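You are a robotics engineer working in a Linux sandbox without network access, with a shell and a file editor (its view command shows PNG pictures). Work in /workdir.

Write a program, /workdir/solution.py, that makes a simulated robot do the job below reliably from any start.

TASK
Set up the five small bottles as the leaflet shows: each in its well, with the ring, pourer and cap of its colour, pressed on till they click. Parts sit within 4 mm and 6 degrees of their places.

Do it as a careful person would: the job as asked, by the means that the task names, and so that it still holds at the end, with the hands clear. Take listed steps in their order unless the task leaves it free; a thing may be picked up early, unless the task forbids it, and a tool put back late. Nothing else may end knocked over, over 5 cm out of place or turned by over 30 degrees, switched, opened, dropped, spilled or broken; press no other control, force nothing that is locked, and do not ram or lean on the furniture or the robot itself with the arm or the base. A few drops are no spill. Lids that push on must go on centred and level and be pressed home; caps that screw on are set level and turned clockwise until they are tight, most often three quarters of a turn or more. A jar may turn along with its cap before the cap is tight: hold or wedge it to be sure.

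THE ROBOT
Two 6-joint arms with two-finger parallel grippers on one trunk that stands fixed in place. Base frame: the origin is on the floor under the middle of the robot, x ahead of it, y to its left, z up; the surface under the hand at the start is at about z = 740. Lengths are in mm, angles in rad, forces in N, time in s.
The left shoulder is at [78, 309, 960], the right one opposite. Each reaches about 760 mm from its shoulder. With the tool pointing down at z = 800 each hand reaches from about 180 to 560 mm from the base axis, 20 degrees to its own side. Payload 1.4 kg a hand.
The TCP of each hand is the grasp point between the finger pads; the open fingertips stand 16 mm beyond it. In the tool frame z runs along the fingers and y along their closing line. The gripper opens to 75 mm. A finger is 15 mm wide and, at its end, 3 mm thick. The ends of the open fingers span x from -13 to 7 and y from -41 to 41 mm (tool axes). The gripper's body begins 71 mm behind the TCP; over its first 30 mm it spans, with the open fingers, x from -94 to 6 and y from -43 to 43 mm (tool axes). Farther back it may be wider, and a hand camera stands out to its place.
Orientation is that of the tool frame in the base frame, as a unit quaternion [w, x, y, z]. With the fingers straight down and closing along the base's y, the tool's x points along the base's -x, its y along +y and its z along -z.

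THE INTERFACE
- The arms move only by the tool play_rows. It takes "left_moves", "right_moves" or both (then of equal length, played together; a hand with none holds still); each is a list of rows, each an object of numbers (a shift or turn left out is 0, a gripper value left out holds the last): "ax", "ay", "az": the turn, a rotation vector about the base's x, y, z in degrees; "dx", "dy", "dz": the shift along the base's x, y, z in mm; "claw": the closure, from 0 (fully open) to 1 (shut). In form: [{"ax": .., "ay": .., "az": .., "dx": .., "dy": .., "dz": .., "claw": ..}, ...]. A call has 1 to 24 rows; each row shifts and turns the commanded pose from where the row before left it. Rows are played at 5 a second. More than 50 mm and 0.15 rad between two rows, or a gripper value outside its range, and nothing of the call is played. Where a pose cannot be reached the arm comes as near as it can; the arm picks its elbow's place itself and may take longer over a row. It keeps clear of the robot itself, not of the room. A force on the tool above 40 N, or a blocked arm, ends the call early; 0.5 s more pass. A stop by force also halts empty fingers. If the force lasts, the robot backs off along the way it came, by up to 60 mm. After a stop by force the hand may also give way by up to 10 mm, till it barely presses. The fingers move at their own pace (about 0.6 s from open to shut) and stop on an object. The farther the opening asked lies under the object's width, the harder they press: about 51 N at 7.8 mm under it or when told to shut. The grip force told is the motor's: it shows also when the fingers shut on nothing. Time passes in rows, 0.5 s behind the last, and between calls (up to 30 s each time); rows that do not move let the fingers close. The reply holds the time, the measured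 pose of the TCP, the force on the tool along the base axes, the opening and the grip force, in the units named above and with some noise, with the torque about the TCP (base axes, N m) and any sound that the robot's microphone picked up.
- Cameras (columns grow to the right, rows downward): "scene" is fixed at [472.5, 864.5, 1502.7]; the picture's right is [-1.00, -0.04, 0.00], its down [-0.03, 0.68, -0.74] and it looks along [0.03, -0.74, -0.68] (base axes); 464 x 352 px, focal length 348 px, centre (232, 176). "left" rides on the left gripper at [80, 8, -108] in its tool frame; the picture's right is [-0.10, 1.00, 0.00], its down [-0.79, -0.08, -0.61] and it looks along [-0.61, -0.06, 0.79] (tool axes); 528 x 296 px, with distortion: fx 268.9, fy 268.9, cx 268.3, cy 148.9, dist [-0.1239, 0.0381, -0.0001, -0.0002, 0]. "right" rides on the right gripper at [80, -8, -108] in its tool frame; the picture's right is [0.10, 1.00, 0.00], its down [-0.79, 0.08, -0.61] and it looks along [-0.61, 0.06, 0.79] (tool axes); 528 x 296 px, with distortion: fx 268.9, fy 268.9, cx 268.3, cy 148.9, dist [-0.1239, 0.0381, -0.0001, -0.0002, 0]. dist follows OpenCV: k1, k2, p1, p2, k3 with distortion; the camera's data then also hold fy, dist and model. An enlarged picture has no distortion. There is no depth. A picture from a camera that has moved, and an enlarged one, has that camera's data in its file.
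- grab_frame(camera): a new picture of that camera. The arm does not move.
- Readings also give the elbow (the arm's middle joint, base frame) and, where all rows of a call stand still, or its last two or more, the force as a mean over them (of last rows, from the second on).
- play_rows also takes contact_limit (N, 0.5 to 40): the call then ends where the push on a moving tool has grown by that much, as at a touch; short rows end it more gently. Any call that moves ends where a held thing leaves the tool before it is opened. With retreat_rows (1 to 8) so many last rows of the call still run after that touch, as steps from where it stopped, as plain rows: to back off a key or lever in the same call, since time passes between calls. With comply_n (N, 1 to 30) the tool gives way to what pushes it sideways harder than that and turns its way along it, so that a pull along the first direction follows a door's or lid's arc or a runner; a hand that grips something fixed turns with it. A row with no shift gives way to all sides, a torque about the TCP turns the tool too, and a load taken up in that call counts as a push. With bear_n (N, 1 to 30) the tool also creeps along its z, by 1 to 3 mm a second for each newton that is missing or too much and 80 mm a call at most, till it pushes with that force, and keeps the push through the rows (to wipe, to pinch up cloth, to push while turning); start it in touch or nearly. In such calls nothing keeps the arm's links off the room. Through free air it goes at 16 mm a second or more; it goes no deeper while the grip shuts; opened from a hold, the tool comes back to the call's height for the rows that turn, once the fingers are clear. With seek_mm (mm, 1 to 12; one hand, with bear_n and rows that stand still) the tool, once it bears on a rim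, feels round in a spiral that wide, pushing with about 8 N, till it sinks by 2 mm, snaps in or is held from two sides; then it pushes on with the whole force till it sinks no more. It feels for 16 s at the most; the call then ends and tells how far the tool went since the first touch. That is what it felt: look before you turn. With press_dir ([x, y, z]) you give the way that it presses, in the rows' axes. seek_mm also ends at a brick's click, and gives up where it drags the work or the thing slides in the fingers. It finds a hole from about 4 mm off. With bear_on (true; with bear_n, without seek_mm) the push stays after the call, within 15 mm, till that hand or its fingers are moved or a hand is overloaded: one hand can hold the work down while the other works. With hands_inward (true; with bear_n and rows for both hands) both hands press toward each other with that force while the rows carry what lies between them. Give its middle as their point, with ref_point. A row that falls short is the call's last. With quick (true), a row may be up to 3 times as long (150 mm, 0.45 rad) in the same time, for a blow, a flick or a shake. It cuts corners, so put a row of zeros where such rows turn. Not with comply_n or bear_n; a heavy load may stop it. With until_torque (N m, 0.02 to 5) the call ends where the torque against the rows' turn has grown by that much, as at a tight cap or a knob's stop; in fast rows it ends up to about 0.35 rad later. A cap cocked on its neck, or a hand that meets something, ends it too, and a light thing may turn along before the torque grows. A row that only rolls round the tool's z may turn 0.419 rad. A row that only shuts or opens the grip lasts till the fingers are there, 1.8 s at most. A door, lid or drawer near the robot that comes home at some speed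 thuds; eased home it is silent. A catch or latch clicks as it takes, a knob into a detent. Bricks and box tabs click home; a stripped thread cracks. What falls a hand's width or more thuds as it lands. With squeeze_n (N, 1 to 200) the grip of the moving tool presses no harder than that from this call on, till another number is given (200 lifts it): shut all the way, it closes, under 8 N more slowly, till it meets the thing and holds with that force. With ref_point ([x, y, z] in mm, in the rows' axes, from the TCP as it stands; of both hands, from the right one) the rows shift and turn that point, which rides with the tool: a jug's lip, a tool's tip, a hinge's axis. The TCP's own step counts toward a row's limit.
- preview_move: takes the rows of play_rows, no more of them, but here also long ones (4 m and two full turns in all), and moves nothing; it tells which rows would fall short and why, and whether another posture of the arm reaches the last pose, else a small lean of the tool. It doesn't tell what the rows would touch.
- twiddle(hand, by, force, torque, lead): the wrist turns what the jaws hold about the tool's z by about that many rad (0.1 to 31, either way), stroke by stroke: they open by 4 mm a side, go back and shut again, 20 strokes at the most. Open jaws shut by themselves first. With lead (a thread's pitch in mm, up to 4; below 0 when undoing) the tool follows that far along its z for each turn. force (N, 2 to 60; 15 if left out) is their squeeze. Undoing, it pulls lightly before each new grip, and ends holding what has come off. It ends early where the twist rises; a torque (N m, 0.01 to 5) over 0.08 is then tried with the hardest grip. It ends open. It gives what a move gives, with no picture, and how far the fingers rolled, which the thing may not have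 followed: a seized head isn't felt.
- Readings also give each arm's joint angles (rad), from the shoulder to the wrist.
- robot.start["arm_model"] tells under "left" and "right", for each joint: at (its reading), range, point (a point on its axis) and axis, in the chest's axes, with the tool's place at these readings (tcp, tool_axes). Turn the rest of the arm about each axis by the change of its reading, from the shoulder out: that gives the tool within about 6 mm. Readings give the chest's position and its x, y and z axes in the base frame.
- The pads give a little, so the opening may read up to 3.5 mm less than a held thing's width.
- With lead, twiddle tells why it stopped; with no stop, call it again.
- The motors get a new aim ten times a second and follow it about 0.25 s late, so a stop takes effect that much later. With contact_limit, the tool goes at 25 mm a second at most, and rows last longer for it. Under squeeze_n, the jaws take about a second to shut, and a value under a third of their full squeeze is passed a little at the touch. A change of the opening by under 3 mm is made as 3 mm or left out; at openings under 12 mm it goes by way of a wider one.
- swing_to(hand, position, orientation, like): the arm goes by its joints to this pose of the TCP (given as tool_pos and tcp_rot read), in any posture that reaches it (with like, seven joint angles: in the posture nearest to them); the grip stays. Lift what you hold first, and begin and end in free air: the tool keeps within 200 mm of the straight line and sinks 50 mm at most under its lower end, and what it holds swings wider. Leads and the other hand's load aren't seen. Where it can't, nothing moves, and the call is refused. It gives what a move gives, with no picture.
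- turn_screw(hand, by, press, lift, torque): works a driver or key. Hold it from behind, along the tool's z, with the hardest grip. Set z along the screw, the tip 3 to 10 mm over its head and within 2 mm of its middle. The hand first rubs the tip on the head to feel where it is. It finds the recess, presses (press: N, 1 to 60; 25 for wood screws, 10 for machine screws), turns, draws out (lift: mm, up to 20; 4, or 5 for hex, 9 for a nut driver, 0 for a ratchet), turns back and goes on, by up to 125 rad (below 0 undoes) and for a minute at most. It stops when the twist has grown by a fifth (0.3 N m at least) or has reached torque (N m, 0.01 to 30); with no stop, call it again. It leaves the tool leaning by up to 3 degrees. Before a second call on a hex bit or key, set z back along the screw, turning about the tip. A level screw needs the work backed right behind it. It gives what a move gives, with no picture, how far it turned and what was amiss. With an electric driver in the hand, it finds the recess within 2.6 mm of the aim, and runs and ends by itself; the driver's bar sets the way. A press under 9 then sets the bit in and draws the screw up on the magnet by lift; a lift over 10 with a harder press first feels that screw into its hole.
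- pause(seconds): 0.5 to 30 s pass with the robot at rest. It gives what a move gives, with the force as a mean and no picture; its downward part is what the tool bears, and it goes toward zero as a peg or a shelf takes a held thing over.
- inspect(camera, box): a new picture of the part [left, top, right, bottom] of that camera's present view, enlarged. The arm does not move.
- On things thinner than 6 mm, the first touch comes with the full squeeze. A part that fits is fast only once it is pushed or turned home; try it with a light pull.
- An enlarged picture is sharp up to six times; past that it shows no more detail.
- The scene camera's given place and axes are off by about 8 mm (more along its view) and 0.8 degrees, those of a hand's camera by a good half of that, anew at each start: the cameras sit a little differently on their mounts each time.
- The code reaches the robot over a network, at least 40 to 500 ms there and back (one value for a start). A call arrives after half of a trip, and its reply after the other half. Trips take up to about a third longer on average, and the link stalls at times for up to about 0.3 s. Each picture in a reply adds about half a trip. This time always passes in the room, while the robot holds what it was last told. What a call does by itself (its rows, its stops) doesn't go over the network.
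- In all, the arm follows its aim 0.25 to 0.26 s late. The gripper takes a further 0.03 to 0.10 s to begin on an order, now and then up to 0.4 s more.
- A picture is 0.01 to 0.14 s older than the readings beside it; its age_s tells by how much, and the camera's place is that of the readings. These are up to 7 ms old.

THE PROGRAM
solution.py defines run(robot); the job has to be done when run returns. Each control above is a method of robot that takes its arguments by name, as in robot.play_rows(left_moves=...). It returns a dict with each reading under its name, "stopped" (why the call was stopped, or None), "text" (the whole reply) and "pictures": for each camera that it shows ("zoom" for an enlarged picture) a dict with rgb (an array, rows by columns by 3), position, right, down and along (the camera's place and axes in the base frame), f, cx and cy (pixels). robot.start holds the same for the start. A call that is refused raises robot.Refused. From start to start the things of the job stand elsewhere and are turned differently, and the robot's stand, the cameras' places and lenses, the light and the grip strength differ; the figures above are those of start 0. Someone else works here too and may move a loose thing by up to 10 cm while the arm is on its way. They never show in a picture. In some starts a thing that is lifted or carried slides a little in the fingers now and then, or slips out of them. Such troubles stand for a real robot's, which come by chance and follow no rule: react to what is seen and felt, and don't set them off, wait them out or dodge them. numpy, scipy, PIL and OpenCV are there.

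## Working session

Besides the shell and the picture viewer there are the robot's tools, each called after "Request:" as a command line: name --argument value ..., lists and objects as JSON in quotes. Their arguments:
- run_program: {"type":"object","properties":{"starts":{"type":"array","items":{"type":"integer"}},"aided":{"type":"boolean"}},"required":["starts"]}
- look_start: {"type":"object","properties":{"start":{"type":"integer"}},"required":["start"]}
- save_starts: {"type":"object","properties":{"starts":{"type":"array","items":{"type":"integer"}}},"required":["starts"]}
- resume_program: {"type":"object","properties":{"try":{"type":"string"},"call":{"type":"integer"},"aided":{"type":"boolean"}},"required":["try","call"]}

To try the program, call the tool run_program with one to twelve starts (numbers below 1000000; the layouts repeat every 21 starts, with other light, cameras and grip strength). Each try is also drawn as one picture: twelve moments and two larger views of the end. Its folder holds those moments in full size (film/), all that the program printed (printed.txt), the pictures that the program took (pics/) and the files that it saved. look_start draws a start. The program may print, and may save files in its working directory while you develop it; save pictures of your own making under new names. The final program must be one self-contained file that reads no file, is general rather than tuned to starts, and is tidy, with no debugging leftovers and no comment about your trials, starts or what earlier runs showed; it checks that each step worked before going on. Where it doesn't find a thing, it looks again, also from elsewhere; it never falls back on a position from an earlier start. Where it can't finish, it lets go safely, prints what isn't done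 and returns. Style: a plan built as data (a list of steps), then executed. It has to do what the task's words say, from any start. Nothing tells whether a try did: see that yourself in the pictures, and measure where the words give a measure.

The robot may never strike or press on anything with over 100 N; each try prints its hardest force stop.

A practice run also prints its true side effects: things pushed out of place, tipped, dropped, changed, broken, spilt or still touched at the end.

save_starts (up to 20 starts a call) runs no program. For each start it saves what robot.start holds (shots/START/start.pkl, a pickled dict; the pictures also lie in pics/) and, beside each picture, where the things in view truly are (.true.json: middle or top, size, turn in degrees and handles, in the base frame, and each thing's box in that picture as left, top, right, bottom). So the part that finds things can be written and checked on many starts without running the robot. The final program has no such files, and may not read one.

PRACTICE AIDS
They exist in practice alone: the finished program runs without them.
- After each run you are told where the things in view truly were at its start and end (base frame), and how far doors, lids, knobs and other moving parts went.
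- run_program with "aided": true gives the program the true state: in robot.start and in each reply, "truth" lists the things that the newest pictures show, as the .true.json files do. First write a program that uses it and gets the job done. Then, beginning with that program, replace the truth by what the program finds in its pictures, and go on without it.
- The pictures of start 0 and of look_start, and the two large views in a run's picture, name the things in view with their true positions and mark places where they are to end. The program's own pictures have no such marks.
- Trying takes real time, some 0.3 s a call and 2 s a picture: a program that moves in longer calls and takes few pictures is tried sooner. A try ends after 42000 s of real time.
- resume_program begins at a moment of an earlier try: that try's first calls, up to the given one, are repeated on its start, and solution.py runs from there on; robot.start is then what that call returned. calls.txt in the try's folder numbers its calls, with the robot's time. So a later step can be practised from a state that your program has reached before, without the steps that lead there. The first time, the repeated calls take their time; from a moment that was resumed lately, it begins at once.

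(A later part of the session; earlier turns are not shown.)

View /workdir/pics/sheet.png

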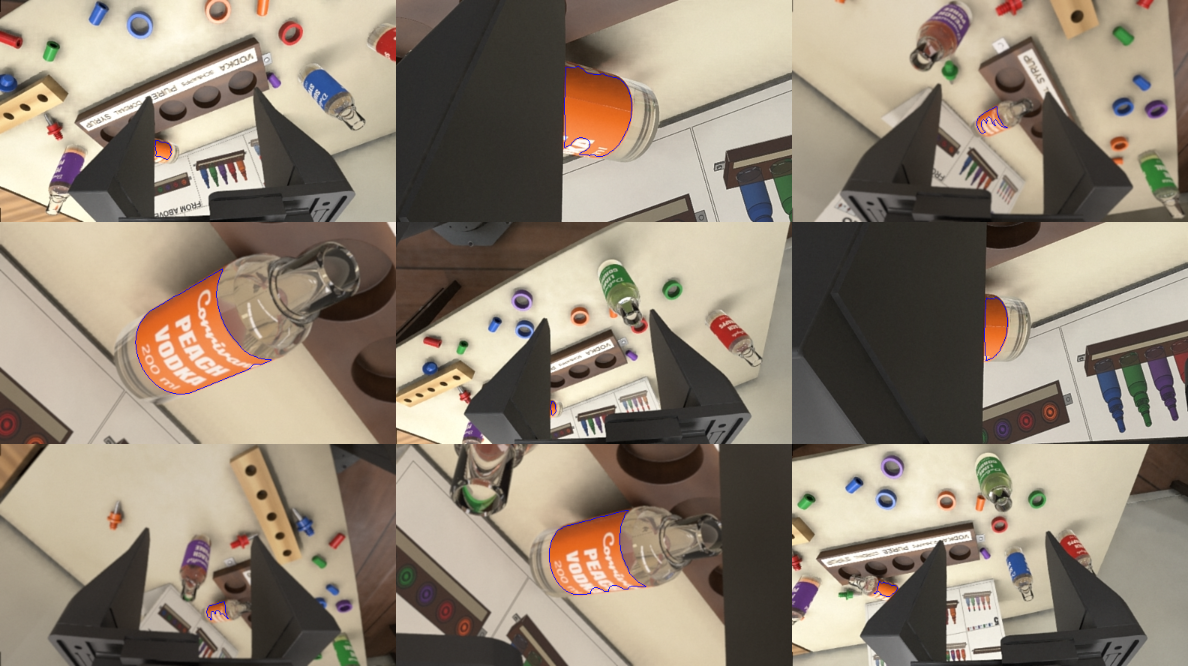

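```bash
cd /workdir && wc -l src/*.py && cat solution.py
```

```text
   118 src/a_geometry.py
   323 src/b_arm.py
   532 src/c_vision.py
   290 src/d_scene.py
   477 src/e_planning.py
   457 src/f_skills.py
    59 src/g_job.py
  2256 total
import sys,os;sys.path.insert(0,'/workdir/dev'); import tr
def run(robot):
    print(os.getcwd())
    n=os.getcwd().split('start')[-1]
    if n in ('53','54','57','58','59'):
        tr.DROP=0.6;tr.KINDS=('bottle',);tr.ONLY=lambda s:s.stage<=2
    tr.run(robot)
```

```bash
cd /workdir && cat src/a_geometry.py src/b_arm.py
```

```text
"""Sets up five small bottles in their rack, each with the ring, pourer and cap of its colour."""
import os

os.environ.setdefault('OMP_NUM_THREADS', '1')
os.environ.setdefault('OPENBLAS_NUM_THREADS', '1')

import itertools
from collections import Counter, defaultdict
from contextlib import suppress
from dataclasses import dataclass, replace
from functools import cached_property

import cv2
import numpy as np
from scipy import ndimage, optimize
from scipy.spatial.transform import Rotation

# ---------------------------------------------------------------- geometry (mm, rad, N)

DEG = np.pi / 180
UP = np.array([0.0, 0.0, 1.0])
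TABLE, RACK_TOP, BLOCK_TOP, WELL_FLOOR, WELL_PITCH = 740.0, 766.0, 768.0, 745.5, 72.0


class Trouble(Exception):
    """An attempt did not work out; the step may be tried again."""


class Moved(Trouble):
    """A part is not where it was thought to be."""


class Blocked(Trouble):
    """A step cannot be taken while the other things lie as they do."""


def norm(v):
    return float(np.linalg.norm(v))


def unit(v):
    return np.asarray(v, float) / (norm(v) + 1e-12)


def rot(vector):
    return cv2.Rodrigues(np.asarray(vector, float))[0]


def rotvec(matrix):
    return Rotation.from_matrix(matrix).as_rotvec()


def rot_x(a):
    c, s = np.cos(a), np.sin(a)
    return np.array([[1, 0, 0], [0, c, -s], [0, s, c]])


def rot_y(a):
    c, s = np.cos(a), np.sin(a)
    return np.array([[c, 0, s], [0, 1, 0], [-s, 0, c]])


def rot_z(a):
    c, s = np.cos(a), np.sin(a)
    return np.array([[c, -s, 0], [s, c, 0], [0, 0, 1]])


def pose(rotation, position):
    frame = np.eye(4)
    frame[:3, :3], frame[:3, 3] = rotation, position
    return frame


def inverse(frame):
    return pose(frame[:3, :3].T, -frame[:3, :3].T @ frame[:3, 3])


def apply(frame, points):
    return np.asarray(points, float) @ frame[:3, :3].T + frame[:3, 3]


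def shifted(frame, shift):
    return pose(frame[:3, :3], frame[:3, 3] + shift)


def backed(tool, distance):
    return shifted(tool, -distance * tool[:3, 2])


def between(a, b, share):
    turn = rot(rotvec(b[:3, :3] @ a[:3, :3].T) * share)
    return pose(turn @ a[:3, :3], a[:3, 3] + (b[:3, 3] - a[:3, 3]) * share)


def angle(a, b):
    return float(np.arccos(np.clip(unit(a) @ unit(b), -1, 1)))


def triad(first, second):
    third = unit(np.cross(first, second))
    return np.column_stack([first, np.cross(third, first), third])


def heading(v):
    return float(np.arctan2(v[1], v[0]))


def level(azimuth):
    return np.array([np.cos(azimuth), np.sin(azimuth), 0.0])


def wrap(a):
    return (a + np.pi) % (2 * np.pi) - np.pi


def tool_axes(azimuth, tilt, roll=0.0):
    """Fingers down, then tilted towards the azimuth, then rolled about their own length."""
    return rot_z(azimuth) @ rot_y(-tilt) @ np.diag([-1.0, 1.0, -1.0]) @ rot_z(roll)
# ---------------------------------------------------------------- the arms

SIDES = {'left': 1, 'right': -1}
JOINT_MIN = np.array([-2.583, -1.535, 0.35, -1.535, 0.035, -2.059])
JOINT_MAX = np.array([3.019, 2.059, 3.054, 1.535, 3.106, 2.059])
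STIFFNESS = np.array([80e3, 80e3, 80e3, 10e3, 10e3, 10e3])      # N mm / rad
LINK_WEIGHTS = np.array([14.4, 9.6, 4.5, 3.9, 6.9])
UPPER_ARM, FOREARM, ELBOW_KINK = 264.0, np.hypot(245, 60), np.arctan2(60, 245)
PARK = np.array([-55, -15, 104, 66, 90, 0]) * DEG
FULL_GAP = 75.0
SLACK = np.array([1, 1, 4, 1, 1, 1])        # The elbow needs more, as it is hard to command when nearly straight.


def arm_foot(side):
    return np.array([60.0, 300.0 * side, 919.1])


def chain(side, q):
    """The tool's frame, and a point on each joint's axis with that axis, as designed."""
    r1 = rot_z(-side * q[0])
    r2 = r1 @ rot_y(q[1])
    r3 = r1 @ rot_y(q[1] + q[2] - np.pi / 2)
    r4 = r1 @ rot_y(q[1] + q[2] + q[3] - np.pi / 2)
    r5 = r4 @ rot_z(side * (q[4] - np.pi / 2))
    r6 = r5 @ rot_x(-side * q[5])
    points = np.cumsum([arm_foot(side), r1 @ (20, 0, 40.9), r2[:, 2] * 264, r3 @ (245, 0, 60),
                        r4[:, 0] * 74, (0, 0, 0)], axis=0)
    axes = np.array([-side * UP, r1[:, 1], r1[:, 1], r1[:, 1], side * r4[:, 2], -side * r5[:, 0]])
    return pose(r6[:, ::-1] * (-1, 1, 1), points[4] + r6 @ (166.3, 0, -44)), points, axes


def jacobian(side, q, point=(0, 0, 0)):
    """Motion of a point of the tool (rows 0-2) and the tool's turn (rows 3-5) for each joint."""
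    tool, points, axes = chain(side, q)
    return np.vstack([np.cross(axes, apply(tool, point) - points).T, axes.T])


def own_weight_torque(side, q):
    tool, points, axes = chain(side, q)
    centres = np.vstack([(points[1:4] + points[2:5]) / 2, apply(tool, [(-44, 0, -150), (-44, 0, -100)])])
    arms = centres[None] - points[:, None]
    torque = (arms[..., 0] * axes[:, 1:2] - arms[..., 1] * axes[:, :1]) * LINK_WEIGHTS
    return np.triu(torque, -1).sum(axis=1)


def wrist_place(q):
    """How far out from the shoulder, and how far above it, the wrist's first joint is."""
    bent = q[1] + q[2] - ELBOW_KINK
    return UPPER_ARM * np.array([np.sin(q[1]), np.cos(q[1])]) + FOREARM * np.array([np.sin(bent), np.cos(bent)])


def shoulder_and_elbow(out, high):
    """Inverse of wrist_place() with the elbow up; None beyond reach."""
    cosine = (out ** 2 + high ** 2 - UPPER_ARM ** 2 - FOREARM ** 2) / (2 * UPPER_ARM * FOREARM)
    if abs(cosine) > 1:
        return None
    bend = np.arccos(cosine)
    return np.arctan2(out, high) - np.arctan2(FOREARM * np.sin(bend), UPPER_ARM + FOREARM * cosine), bend + ELBOW_KINK


def stretched(q):
    """With a nearly straight elbow, the hand may be a finger's width off what the calibration says."""
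    return bool(q[2] < 52 * DEG)


def apart(a, b):
    """How far two poses differ, in mm; a turn counts by the way of a point a forearm's length off."""
    return max(norm(b[:3, 3] - a[:3, 3]), 330 * norm(rotvec(b[:3, :3] @ a[:3, :3].T)))


def joints_for(side, tool):
    """Inverse of chain(); None beyond reach."""
    wrist = apply(tool, (-44, 0, -166.3)) - (60, 300 * side, 960)
    azimuth = heading(wrist)
    local = rot_z(-azimuth) @ tool[:3, :3]
    yaw = np.arcsin(np.clip(local[1, 2], -1, 1))
    pitch = np.arctan2(-local[2, 2], local[0, 2])
    rest = (rot_y(pitch) @ rot_z(yaw)).T @ local
    angles = shoulder_and_elbow(np.hypot(wrist[0], wrist[1]) - 20 - 74 * np.cos(pitch), wrist[2] + 74 * np.sin(pitch))
    if angles is None:
        return None
    shoulder, elbow = angles
    return np.array([-side * azimuth, shoulder, elbow, pitch - shoulder - elbow + np.pi / 2,
                     np.pi / 2 + side * yaw, -side * np.arctan2(rest[2, 1], rest[1, 1])])


class Build:
    """How one arm and its camera differ from the design; the numbers are fitted to pictures."""
    ZEROS, GIVE, BASE, MOUNT = slice(0, 6), slice(6, 10), slice(10, 16), slice(16, 22)
    USUAL = np.r_[0, 0, 0.4, 0, 0, 0, np.array([0.05, 0.0, 0.28, 1.0]) / 1e3, 0, 0, 0, 0, -0.8, np.zeros(7)] * DEG
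    SPREAD = np.r_[np.array([0.5, 1, 1.5, 3, 3, 3]) * DEG, np.array([0.03, 0.1, 0.3, 0.4]) * DEG / 1e3,
                   [6, 6, 3], np.array([0.5, 1, 0.3]) * DEG, [0.6, 0.3, 0.7], np.array([0.4, 0.4, 0.3]) * DEG]

    def __init__(self, side, numbers):
        self.side, self.numbers = side, numbers
        base, shift = self.numbers[self.BASE], self.numbers[self.MOUNT]
        turn = rot(base[3:])
        self.base = pose(turn, arm_foot(side) + base[:3] - turn @ arm_foot(side))
        self.mount_error = pose(rot(shift[3:]), shift[:3])

    def bend(self, q, torque):
        """How far the links stand from the readings, under their weight and an extra torque."""
        return self.numbers[self.ZEROS] + np.r_[0, self.numbers[self.GIVE], 0] * (own_weight_torque(self.side, q) + torque)

    def tool(self, q, torque=0.0):
        """Where the tool truly is at these readings."""
        return self.base @ chain(self.side, q + self.bend(q, torque))[0]


class Arm:
    """One arm, driven joint by joint so that friction and load can be allowed for."""

    def __init__(self, robot, name):
        self.robot, self.name, self.side = robot, name, SIDES[name]
        self.held, self.weight = None, 0.0      # the part in the fingers, in the tool's frame, and what they bear
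        self.lag_error, self.overshoot = np.zeros((2, 6)), np.zeros(6)
        self.sounds = ''
        self.read(robot.start)
        self.aim = chain(self.side, self.q)[0]  # the commanded pose
        self.hindered = False                   # if so, that pose is known only roughly
        self.usual = Build.USUAL.copy()
        self.build = Build(self.side, self.usual)
        self.lens = Lens(robot.start['pictures'][name])
        self.mount = inverse(self.aim) @ camera_frame(robot.start['pictures'][name])
        self.gains = np.ones(3, np.float32)

    def read(self, reply, turned=True):
        """Takes over a reply's readings; the joint angles are refined by the finer tool reading.

        While the first joint is not driven, its reading only wanders in the play of its gear."""
        q = np.delete(np.array(reply[self.name + '_joint angles'], float), 2)
        w, x, y, z = reply[self.name + '_tcp_rot']
        tool = chain(self.side, q)[0]
        off = np.r_[reply[self.name + '_tool_pos'] - tool[:3, 3],
                    rotvec(Rotation.from_quat([x, y, z, w]).as_matrix() @ tool[:3, :3].T)]
        trust = np.repeat([1 / 0.08, 1 / 0.001], 3)
        slopes = jacobian(self.side, q) * trust[:, None]
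        self.reading = q + np.linalg.solve(slopes.T @ slopes + np.eye(6) / 0.0006 ** 2, slopes.T @ (off * trust))
        steady = not turned and abs(self.reading[0] - self.q[0]) < 0.3 * DEG
        self.q = np.r_[self.q[0] if steady else self.reading[0], self.reading[1:]]
        self.gap = float(reply[self.name + '_finger_gap'])
        self.sounds += ''.join(line for line in reply.get('text', '').splitlines() if line.startswith('heard'))

    def load_torque(self, q):
        return -self.weight * jacobian(self.side, q, self.held.middle)[2] if self.weight else np.zeros(6)

    def tool_at(self, q):
        return self.build.tool(q, self.load_torque(q))

    @property
    def tool(self):
        return self.tool_at(self.q)

    @property
    def parked(self):
        return np.abs(self.q - PARK).max() < 0.2

    @property
    def camera_in_tool(self):
        return self.build.mount_error @ self.mount

    @property
    def outward(self):
        """The level direction of the plane in which the arm bends."""
        return self.build.base[:3, :3] @ level(-self.side * (self.q[0] + self.build.numbers[0]))

    def solve(self, tool, margin=0.05, rounds=2):
        """The readings at which the tool is truly at this pose; None if they are out of range."""
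        links = joints_for(self.side, inverse(self.build.base) @ tool)
        if links is None:
            return None
        q = links - self.build.numbers[Build.ZEROS]
        for _ in range(rounds):
            q = links - self.build.bend(q, self.load_torque(q))
        return q if np.all((q > JOINT_MIN + margin * SLACK) & (q < JOINT_MAX - margin)) else None

    def lags(self, q):
        """How far each command must lead its joint to move it backwards (row 0) or forwards (row 1)."""
        load = self.load_torque(q)
        torque = np.abs(own_weight_torque(self.side, q) + load) / 1e3
        friction = (np.array([0.3, 0.15, 0.35, 0.35, 0.38, 0.35]) + np.array([0, 0.085, 0.06, 0.08, 0.08, 0]) * torque) * DEG
        return np.array([-friction, friction]) - load / STIFFNESS + self.lag_error

    def command(self, q, direction=0.0):
        """The command that rests the joints at q, or drags them there in the given directions.

        A nearly straight elbow follows small changes badly, so its command is left alone if it can be."""
        back, forward = self.lags(q)
        command = q + (back + forward) / 2 + direction * (forward - back) / 2
        if stretched(q) and abs(q[2] - self.q[2]) < 1.2 * DEG and not self.hindered:
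            command[2] = joints_for(self.side, self.aim)[2]
        return command

    def send(self, commands, closure=None):
        rows, turned = [], np.abs(np.array(commands)[:, 0] - self.command(self.q)[0]).max() > 0.15 * DEG
        for q in commands:
            goal = chain(self.side, np.clip(q, JOINT_MIN - 0.05 * np.eye(6)[2], JOINT_MAX))[0]
            shift, turn = goal[:3, 3] - self.aim[:3, 3], rotvec(goal[:3, :3] @ self.aim[:3, :3].T)
            count = int(max(norm(shift) / 48, norm(turn) / 0.145)) + 1
            step = np.r_[shift, turn / DEG] / count
            rows += [dict(zip(('dx', 'dy', 'dz', 'ax', 'ay', 'az'), map(float, step))) for _ in range(count)]
            self.aim = goal
        if closure is not None:
            rows.append({'claw': float(closure)})
        for first in range(0, len(rows), 24):
            reply = self.robot.play_rows(**{self.name + '_moves': rows[first:first + 24]})
            self.read(reply, turned)
            if reply['stopped']:
                self.aim = chain(self.side, self.reading)[0]
                self.give_up(f"was stopped: {reply['stopped']}")
            if 'out of reach' in reply['text']:
                self.restart()
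                self.give_up('fell short')

    def give_up(self, why):
        self.hindered = True
        raise Trouble(f'the {self.name} arm {why}')

    def restart(self):
        """Gives an absolute command, the present pose, after which relative rows are exact again."""
        aim = chain(self.side, self.command(self.q))[0]
        x, y, z, w = Rotation.from_matrix(aim[:3, :3]).as_quat().tolist()
        with suppress(self.robot.Refused):
            self.read(self.robot.swing_to(hand=self.name, position=aim[:3, 3].tolist(), orientation=[w, x, y, z],
                                          like=np.insert(self.q, 2, 0).tolist()))
            self.aim, self.hindered = aim, False

    def follow(self, path, speed=40.0):
        """Runs through a list of joint vectors, with soft ends, at about so many mm a row.

        Only slow moves may touch anything. Fast ones have to arrive, and teach the joints' friction."""
        path = np.array([self.q] + list(path))
        tools = [chain(self.side, q)[0] for q in path]
        lengths = np.cumsum([0] + [max(apart(a, b), 300 * np.abs(qb - qa).max(), 1e-6)
                                   for a, b, qa, qb in zip(tools, tools[1:], path, path[1:])])
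        for count in itertools.count(1):
            steps = np.minimum(np.minimum(np.arange(1, count + 1), np.arange(count, 0, -1)) / 3, 1)
            if steps.sum() * speed >= lengths[-1]:
                break
        marks = np.cumsum(steps) / steps.sum() * lengths[-1]
        stops = np.array([np.interp(marks, lengths, joint) for joint in path.T]).T
        direction, anchor, commands = np.zeros(6), path[0], []
        for q in stops:
            moves = np.abs(q - anchor) > 0.1 * DEG
            direction, anchor = np.where(moves, np.sign(q - anchor), direction), np.where(moves, q, anchor)
            commands.append(self.command(q, direction))
        self.overshoot = np.zeros(6)
        self.send(commands)
        if speed > 10 and apart(tools[-1], chain(self.side, self.q)[0]) > 24:
            self.give_up('did not arrive')
        if speed > 10 and not stretched(self.q):
            miss = np.clip(path[-1] - self.q, -DEG / 2, DEG / 2)
            for joint in np.flatnonzero((np.abs(path[-1] - path[max(0, len(path) - 4)]) > DEG) & (direction != 0)):
                self.lag_error[int(direction[joint] > 0), joint] += 0.25 * miss[joint]

    def line(self, goal, speed=20.0, planar=False):
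        """Goes straight to a tool pose; if planar, only the joints that bend the arm in its plane take part."""
        start = self.tool
        count = int(max(norm(goal[:3, 3] - start[:3, 3]) / 15, norm(rotvec(goal[:3, :3] @ start[:3, :3].T)) / 0.08)) + 1
        path = [self.solve(between(start, goal, k / count), 0.0) for k in range(1, count + 1)]
        if path[-1] is None:
            raise Trouble(f'the {self.name} arm cannot go straight there')
        moving = np.array([not planar, True, True, True, not planar, not planar])
        self.follow([np.where(moving, q, self.q) for q in path if q is not None], speed)

    def rest(self):
        self.send([self.command(self.q)])

    def nudge(self, change):
        """Moves only the joints named by a small change; friction holds the others exactly."""
        start, way = self.q, np.sign(change)
        self.send([self.command(start + change - way * self.overshoot, way)])
        self.overshoot = np.clip(self.overshoot + 0.7 * way * (self.q - start - change), -0.6 * DEG, 0.5 * DEG)

    def trim(self, error, tolerance, point=(0, 0, 0)):
        """One fine step against a small position error, made with the shoulder and the wrist alone."""
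        slopes = jacobian(self.side, self.q, point)[:3, [1, 3, 4]]
        steps = np.linalg.solve(slopes.T @ slopes + 30 ** 2 * np.eye(3), slopes.T @ error)
        effect = np.abs(steps) * np.linalg.norm(slopes, axis=0)
        change = np.zeros(6)
        change[[1, 3, 4]] = np.where(effect >= min(0.6 * tolerance, effect.max()), steps, 0)
        self.nudge(change)

    def settle(self, goal, tolerance):
        """Brings the TCP to within the tolerance of a pose that it is already near; less exactly if stretched."""
        slack = np.interp(self.q[2], (38 * DEG, 50 * DEG), (2.5, 1))
        for attempt, limit in enumerate((22, 18, 12, 8, 6, 6)):
            tool = self.tool
            error = goal[:3, 3] - tool[:3, 3]
            askew = norm(rotvec(goal[:3, :3] @ tool[:3, :3].T)) > 2.5 * DEG * slack
            if norm(error) < tolerance * slack and not askew:
                return
            if norm(error) > min(limit * slack, 22):
                self.give_up('met something')
            if askew and attempt < 2:
                self.line(goal, 10)
            else:
                self.trim(error, tolerance)

    def align(self, goal, point, tolerance):
        """Brings a point of the tool onto the way along which the shoulder would lower it through its goal."""
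        for _ in range(12):
            error = apply(goal, point) - apply(self.tool, point)
            way = unit(jacobian(self.side, self.q, point)[:3, 1])
            along = error @ way
            if norm(error) > 12:
                self.give_up('strayed')
            if norm(error - along * way) < tolerance and abs(along) < 4:
                return
            self.trim(error - 0.7 * along * way * (abs(along) < 4), tolerance, point)

    def lowered(self, q, distance):
        """The posture that the shoulder alone, the smoothest way down, makes of q."""
        return q + np.eye(6)[1] * distance / abs(jacobian(self.side, q)[2, 1])

    def set_gap(self, gap):
        self.send([self.command(self.q)], closure=np.clip(1 - gap / FULL_GAP, 0, 1))

    def push(self, q, force, point=(0, 0, 0), rows=2):
        """Holds posture q against a resistance, with a force at a point of the tool and no other."""
        start = joints_for(self.side, self.aim)
        goal = self.command(q) + jacobian(self.side, q, point)[:3].T @ force / STIFFNESS
        self.send([start + (goal - start) * k / rows for k in range(1, rows + 1)])
```

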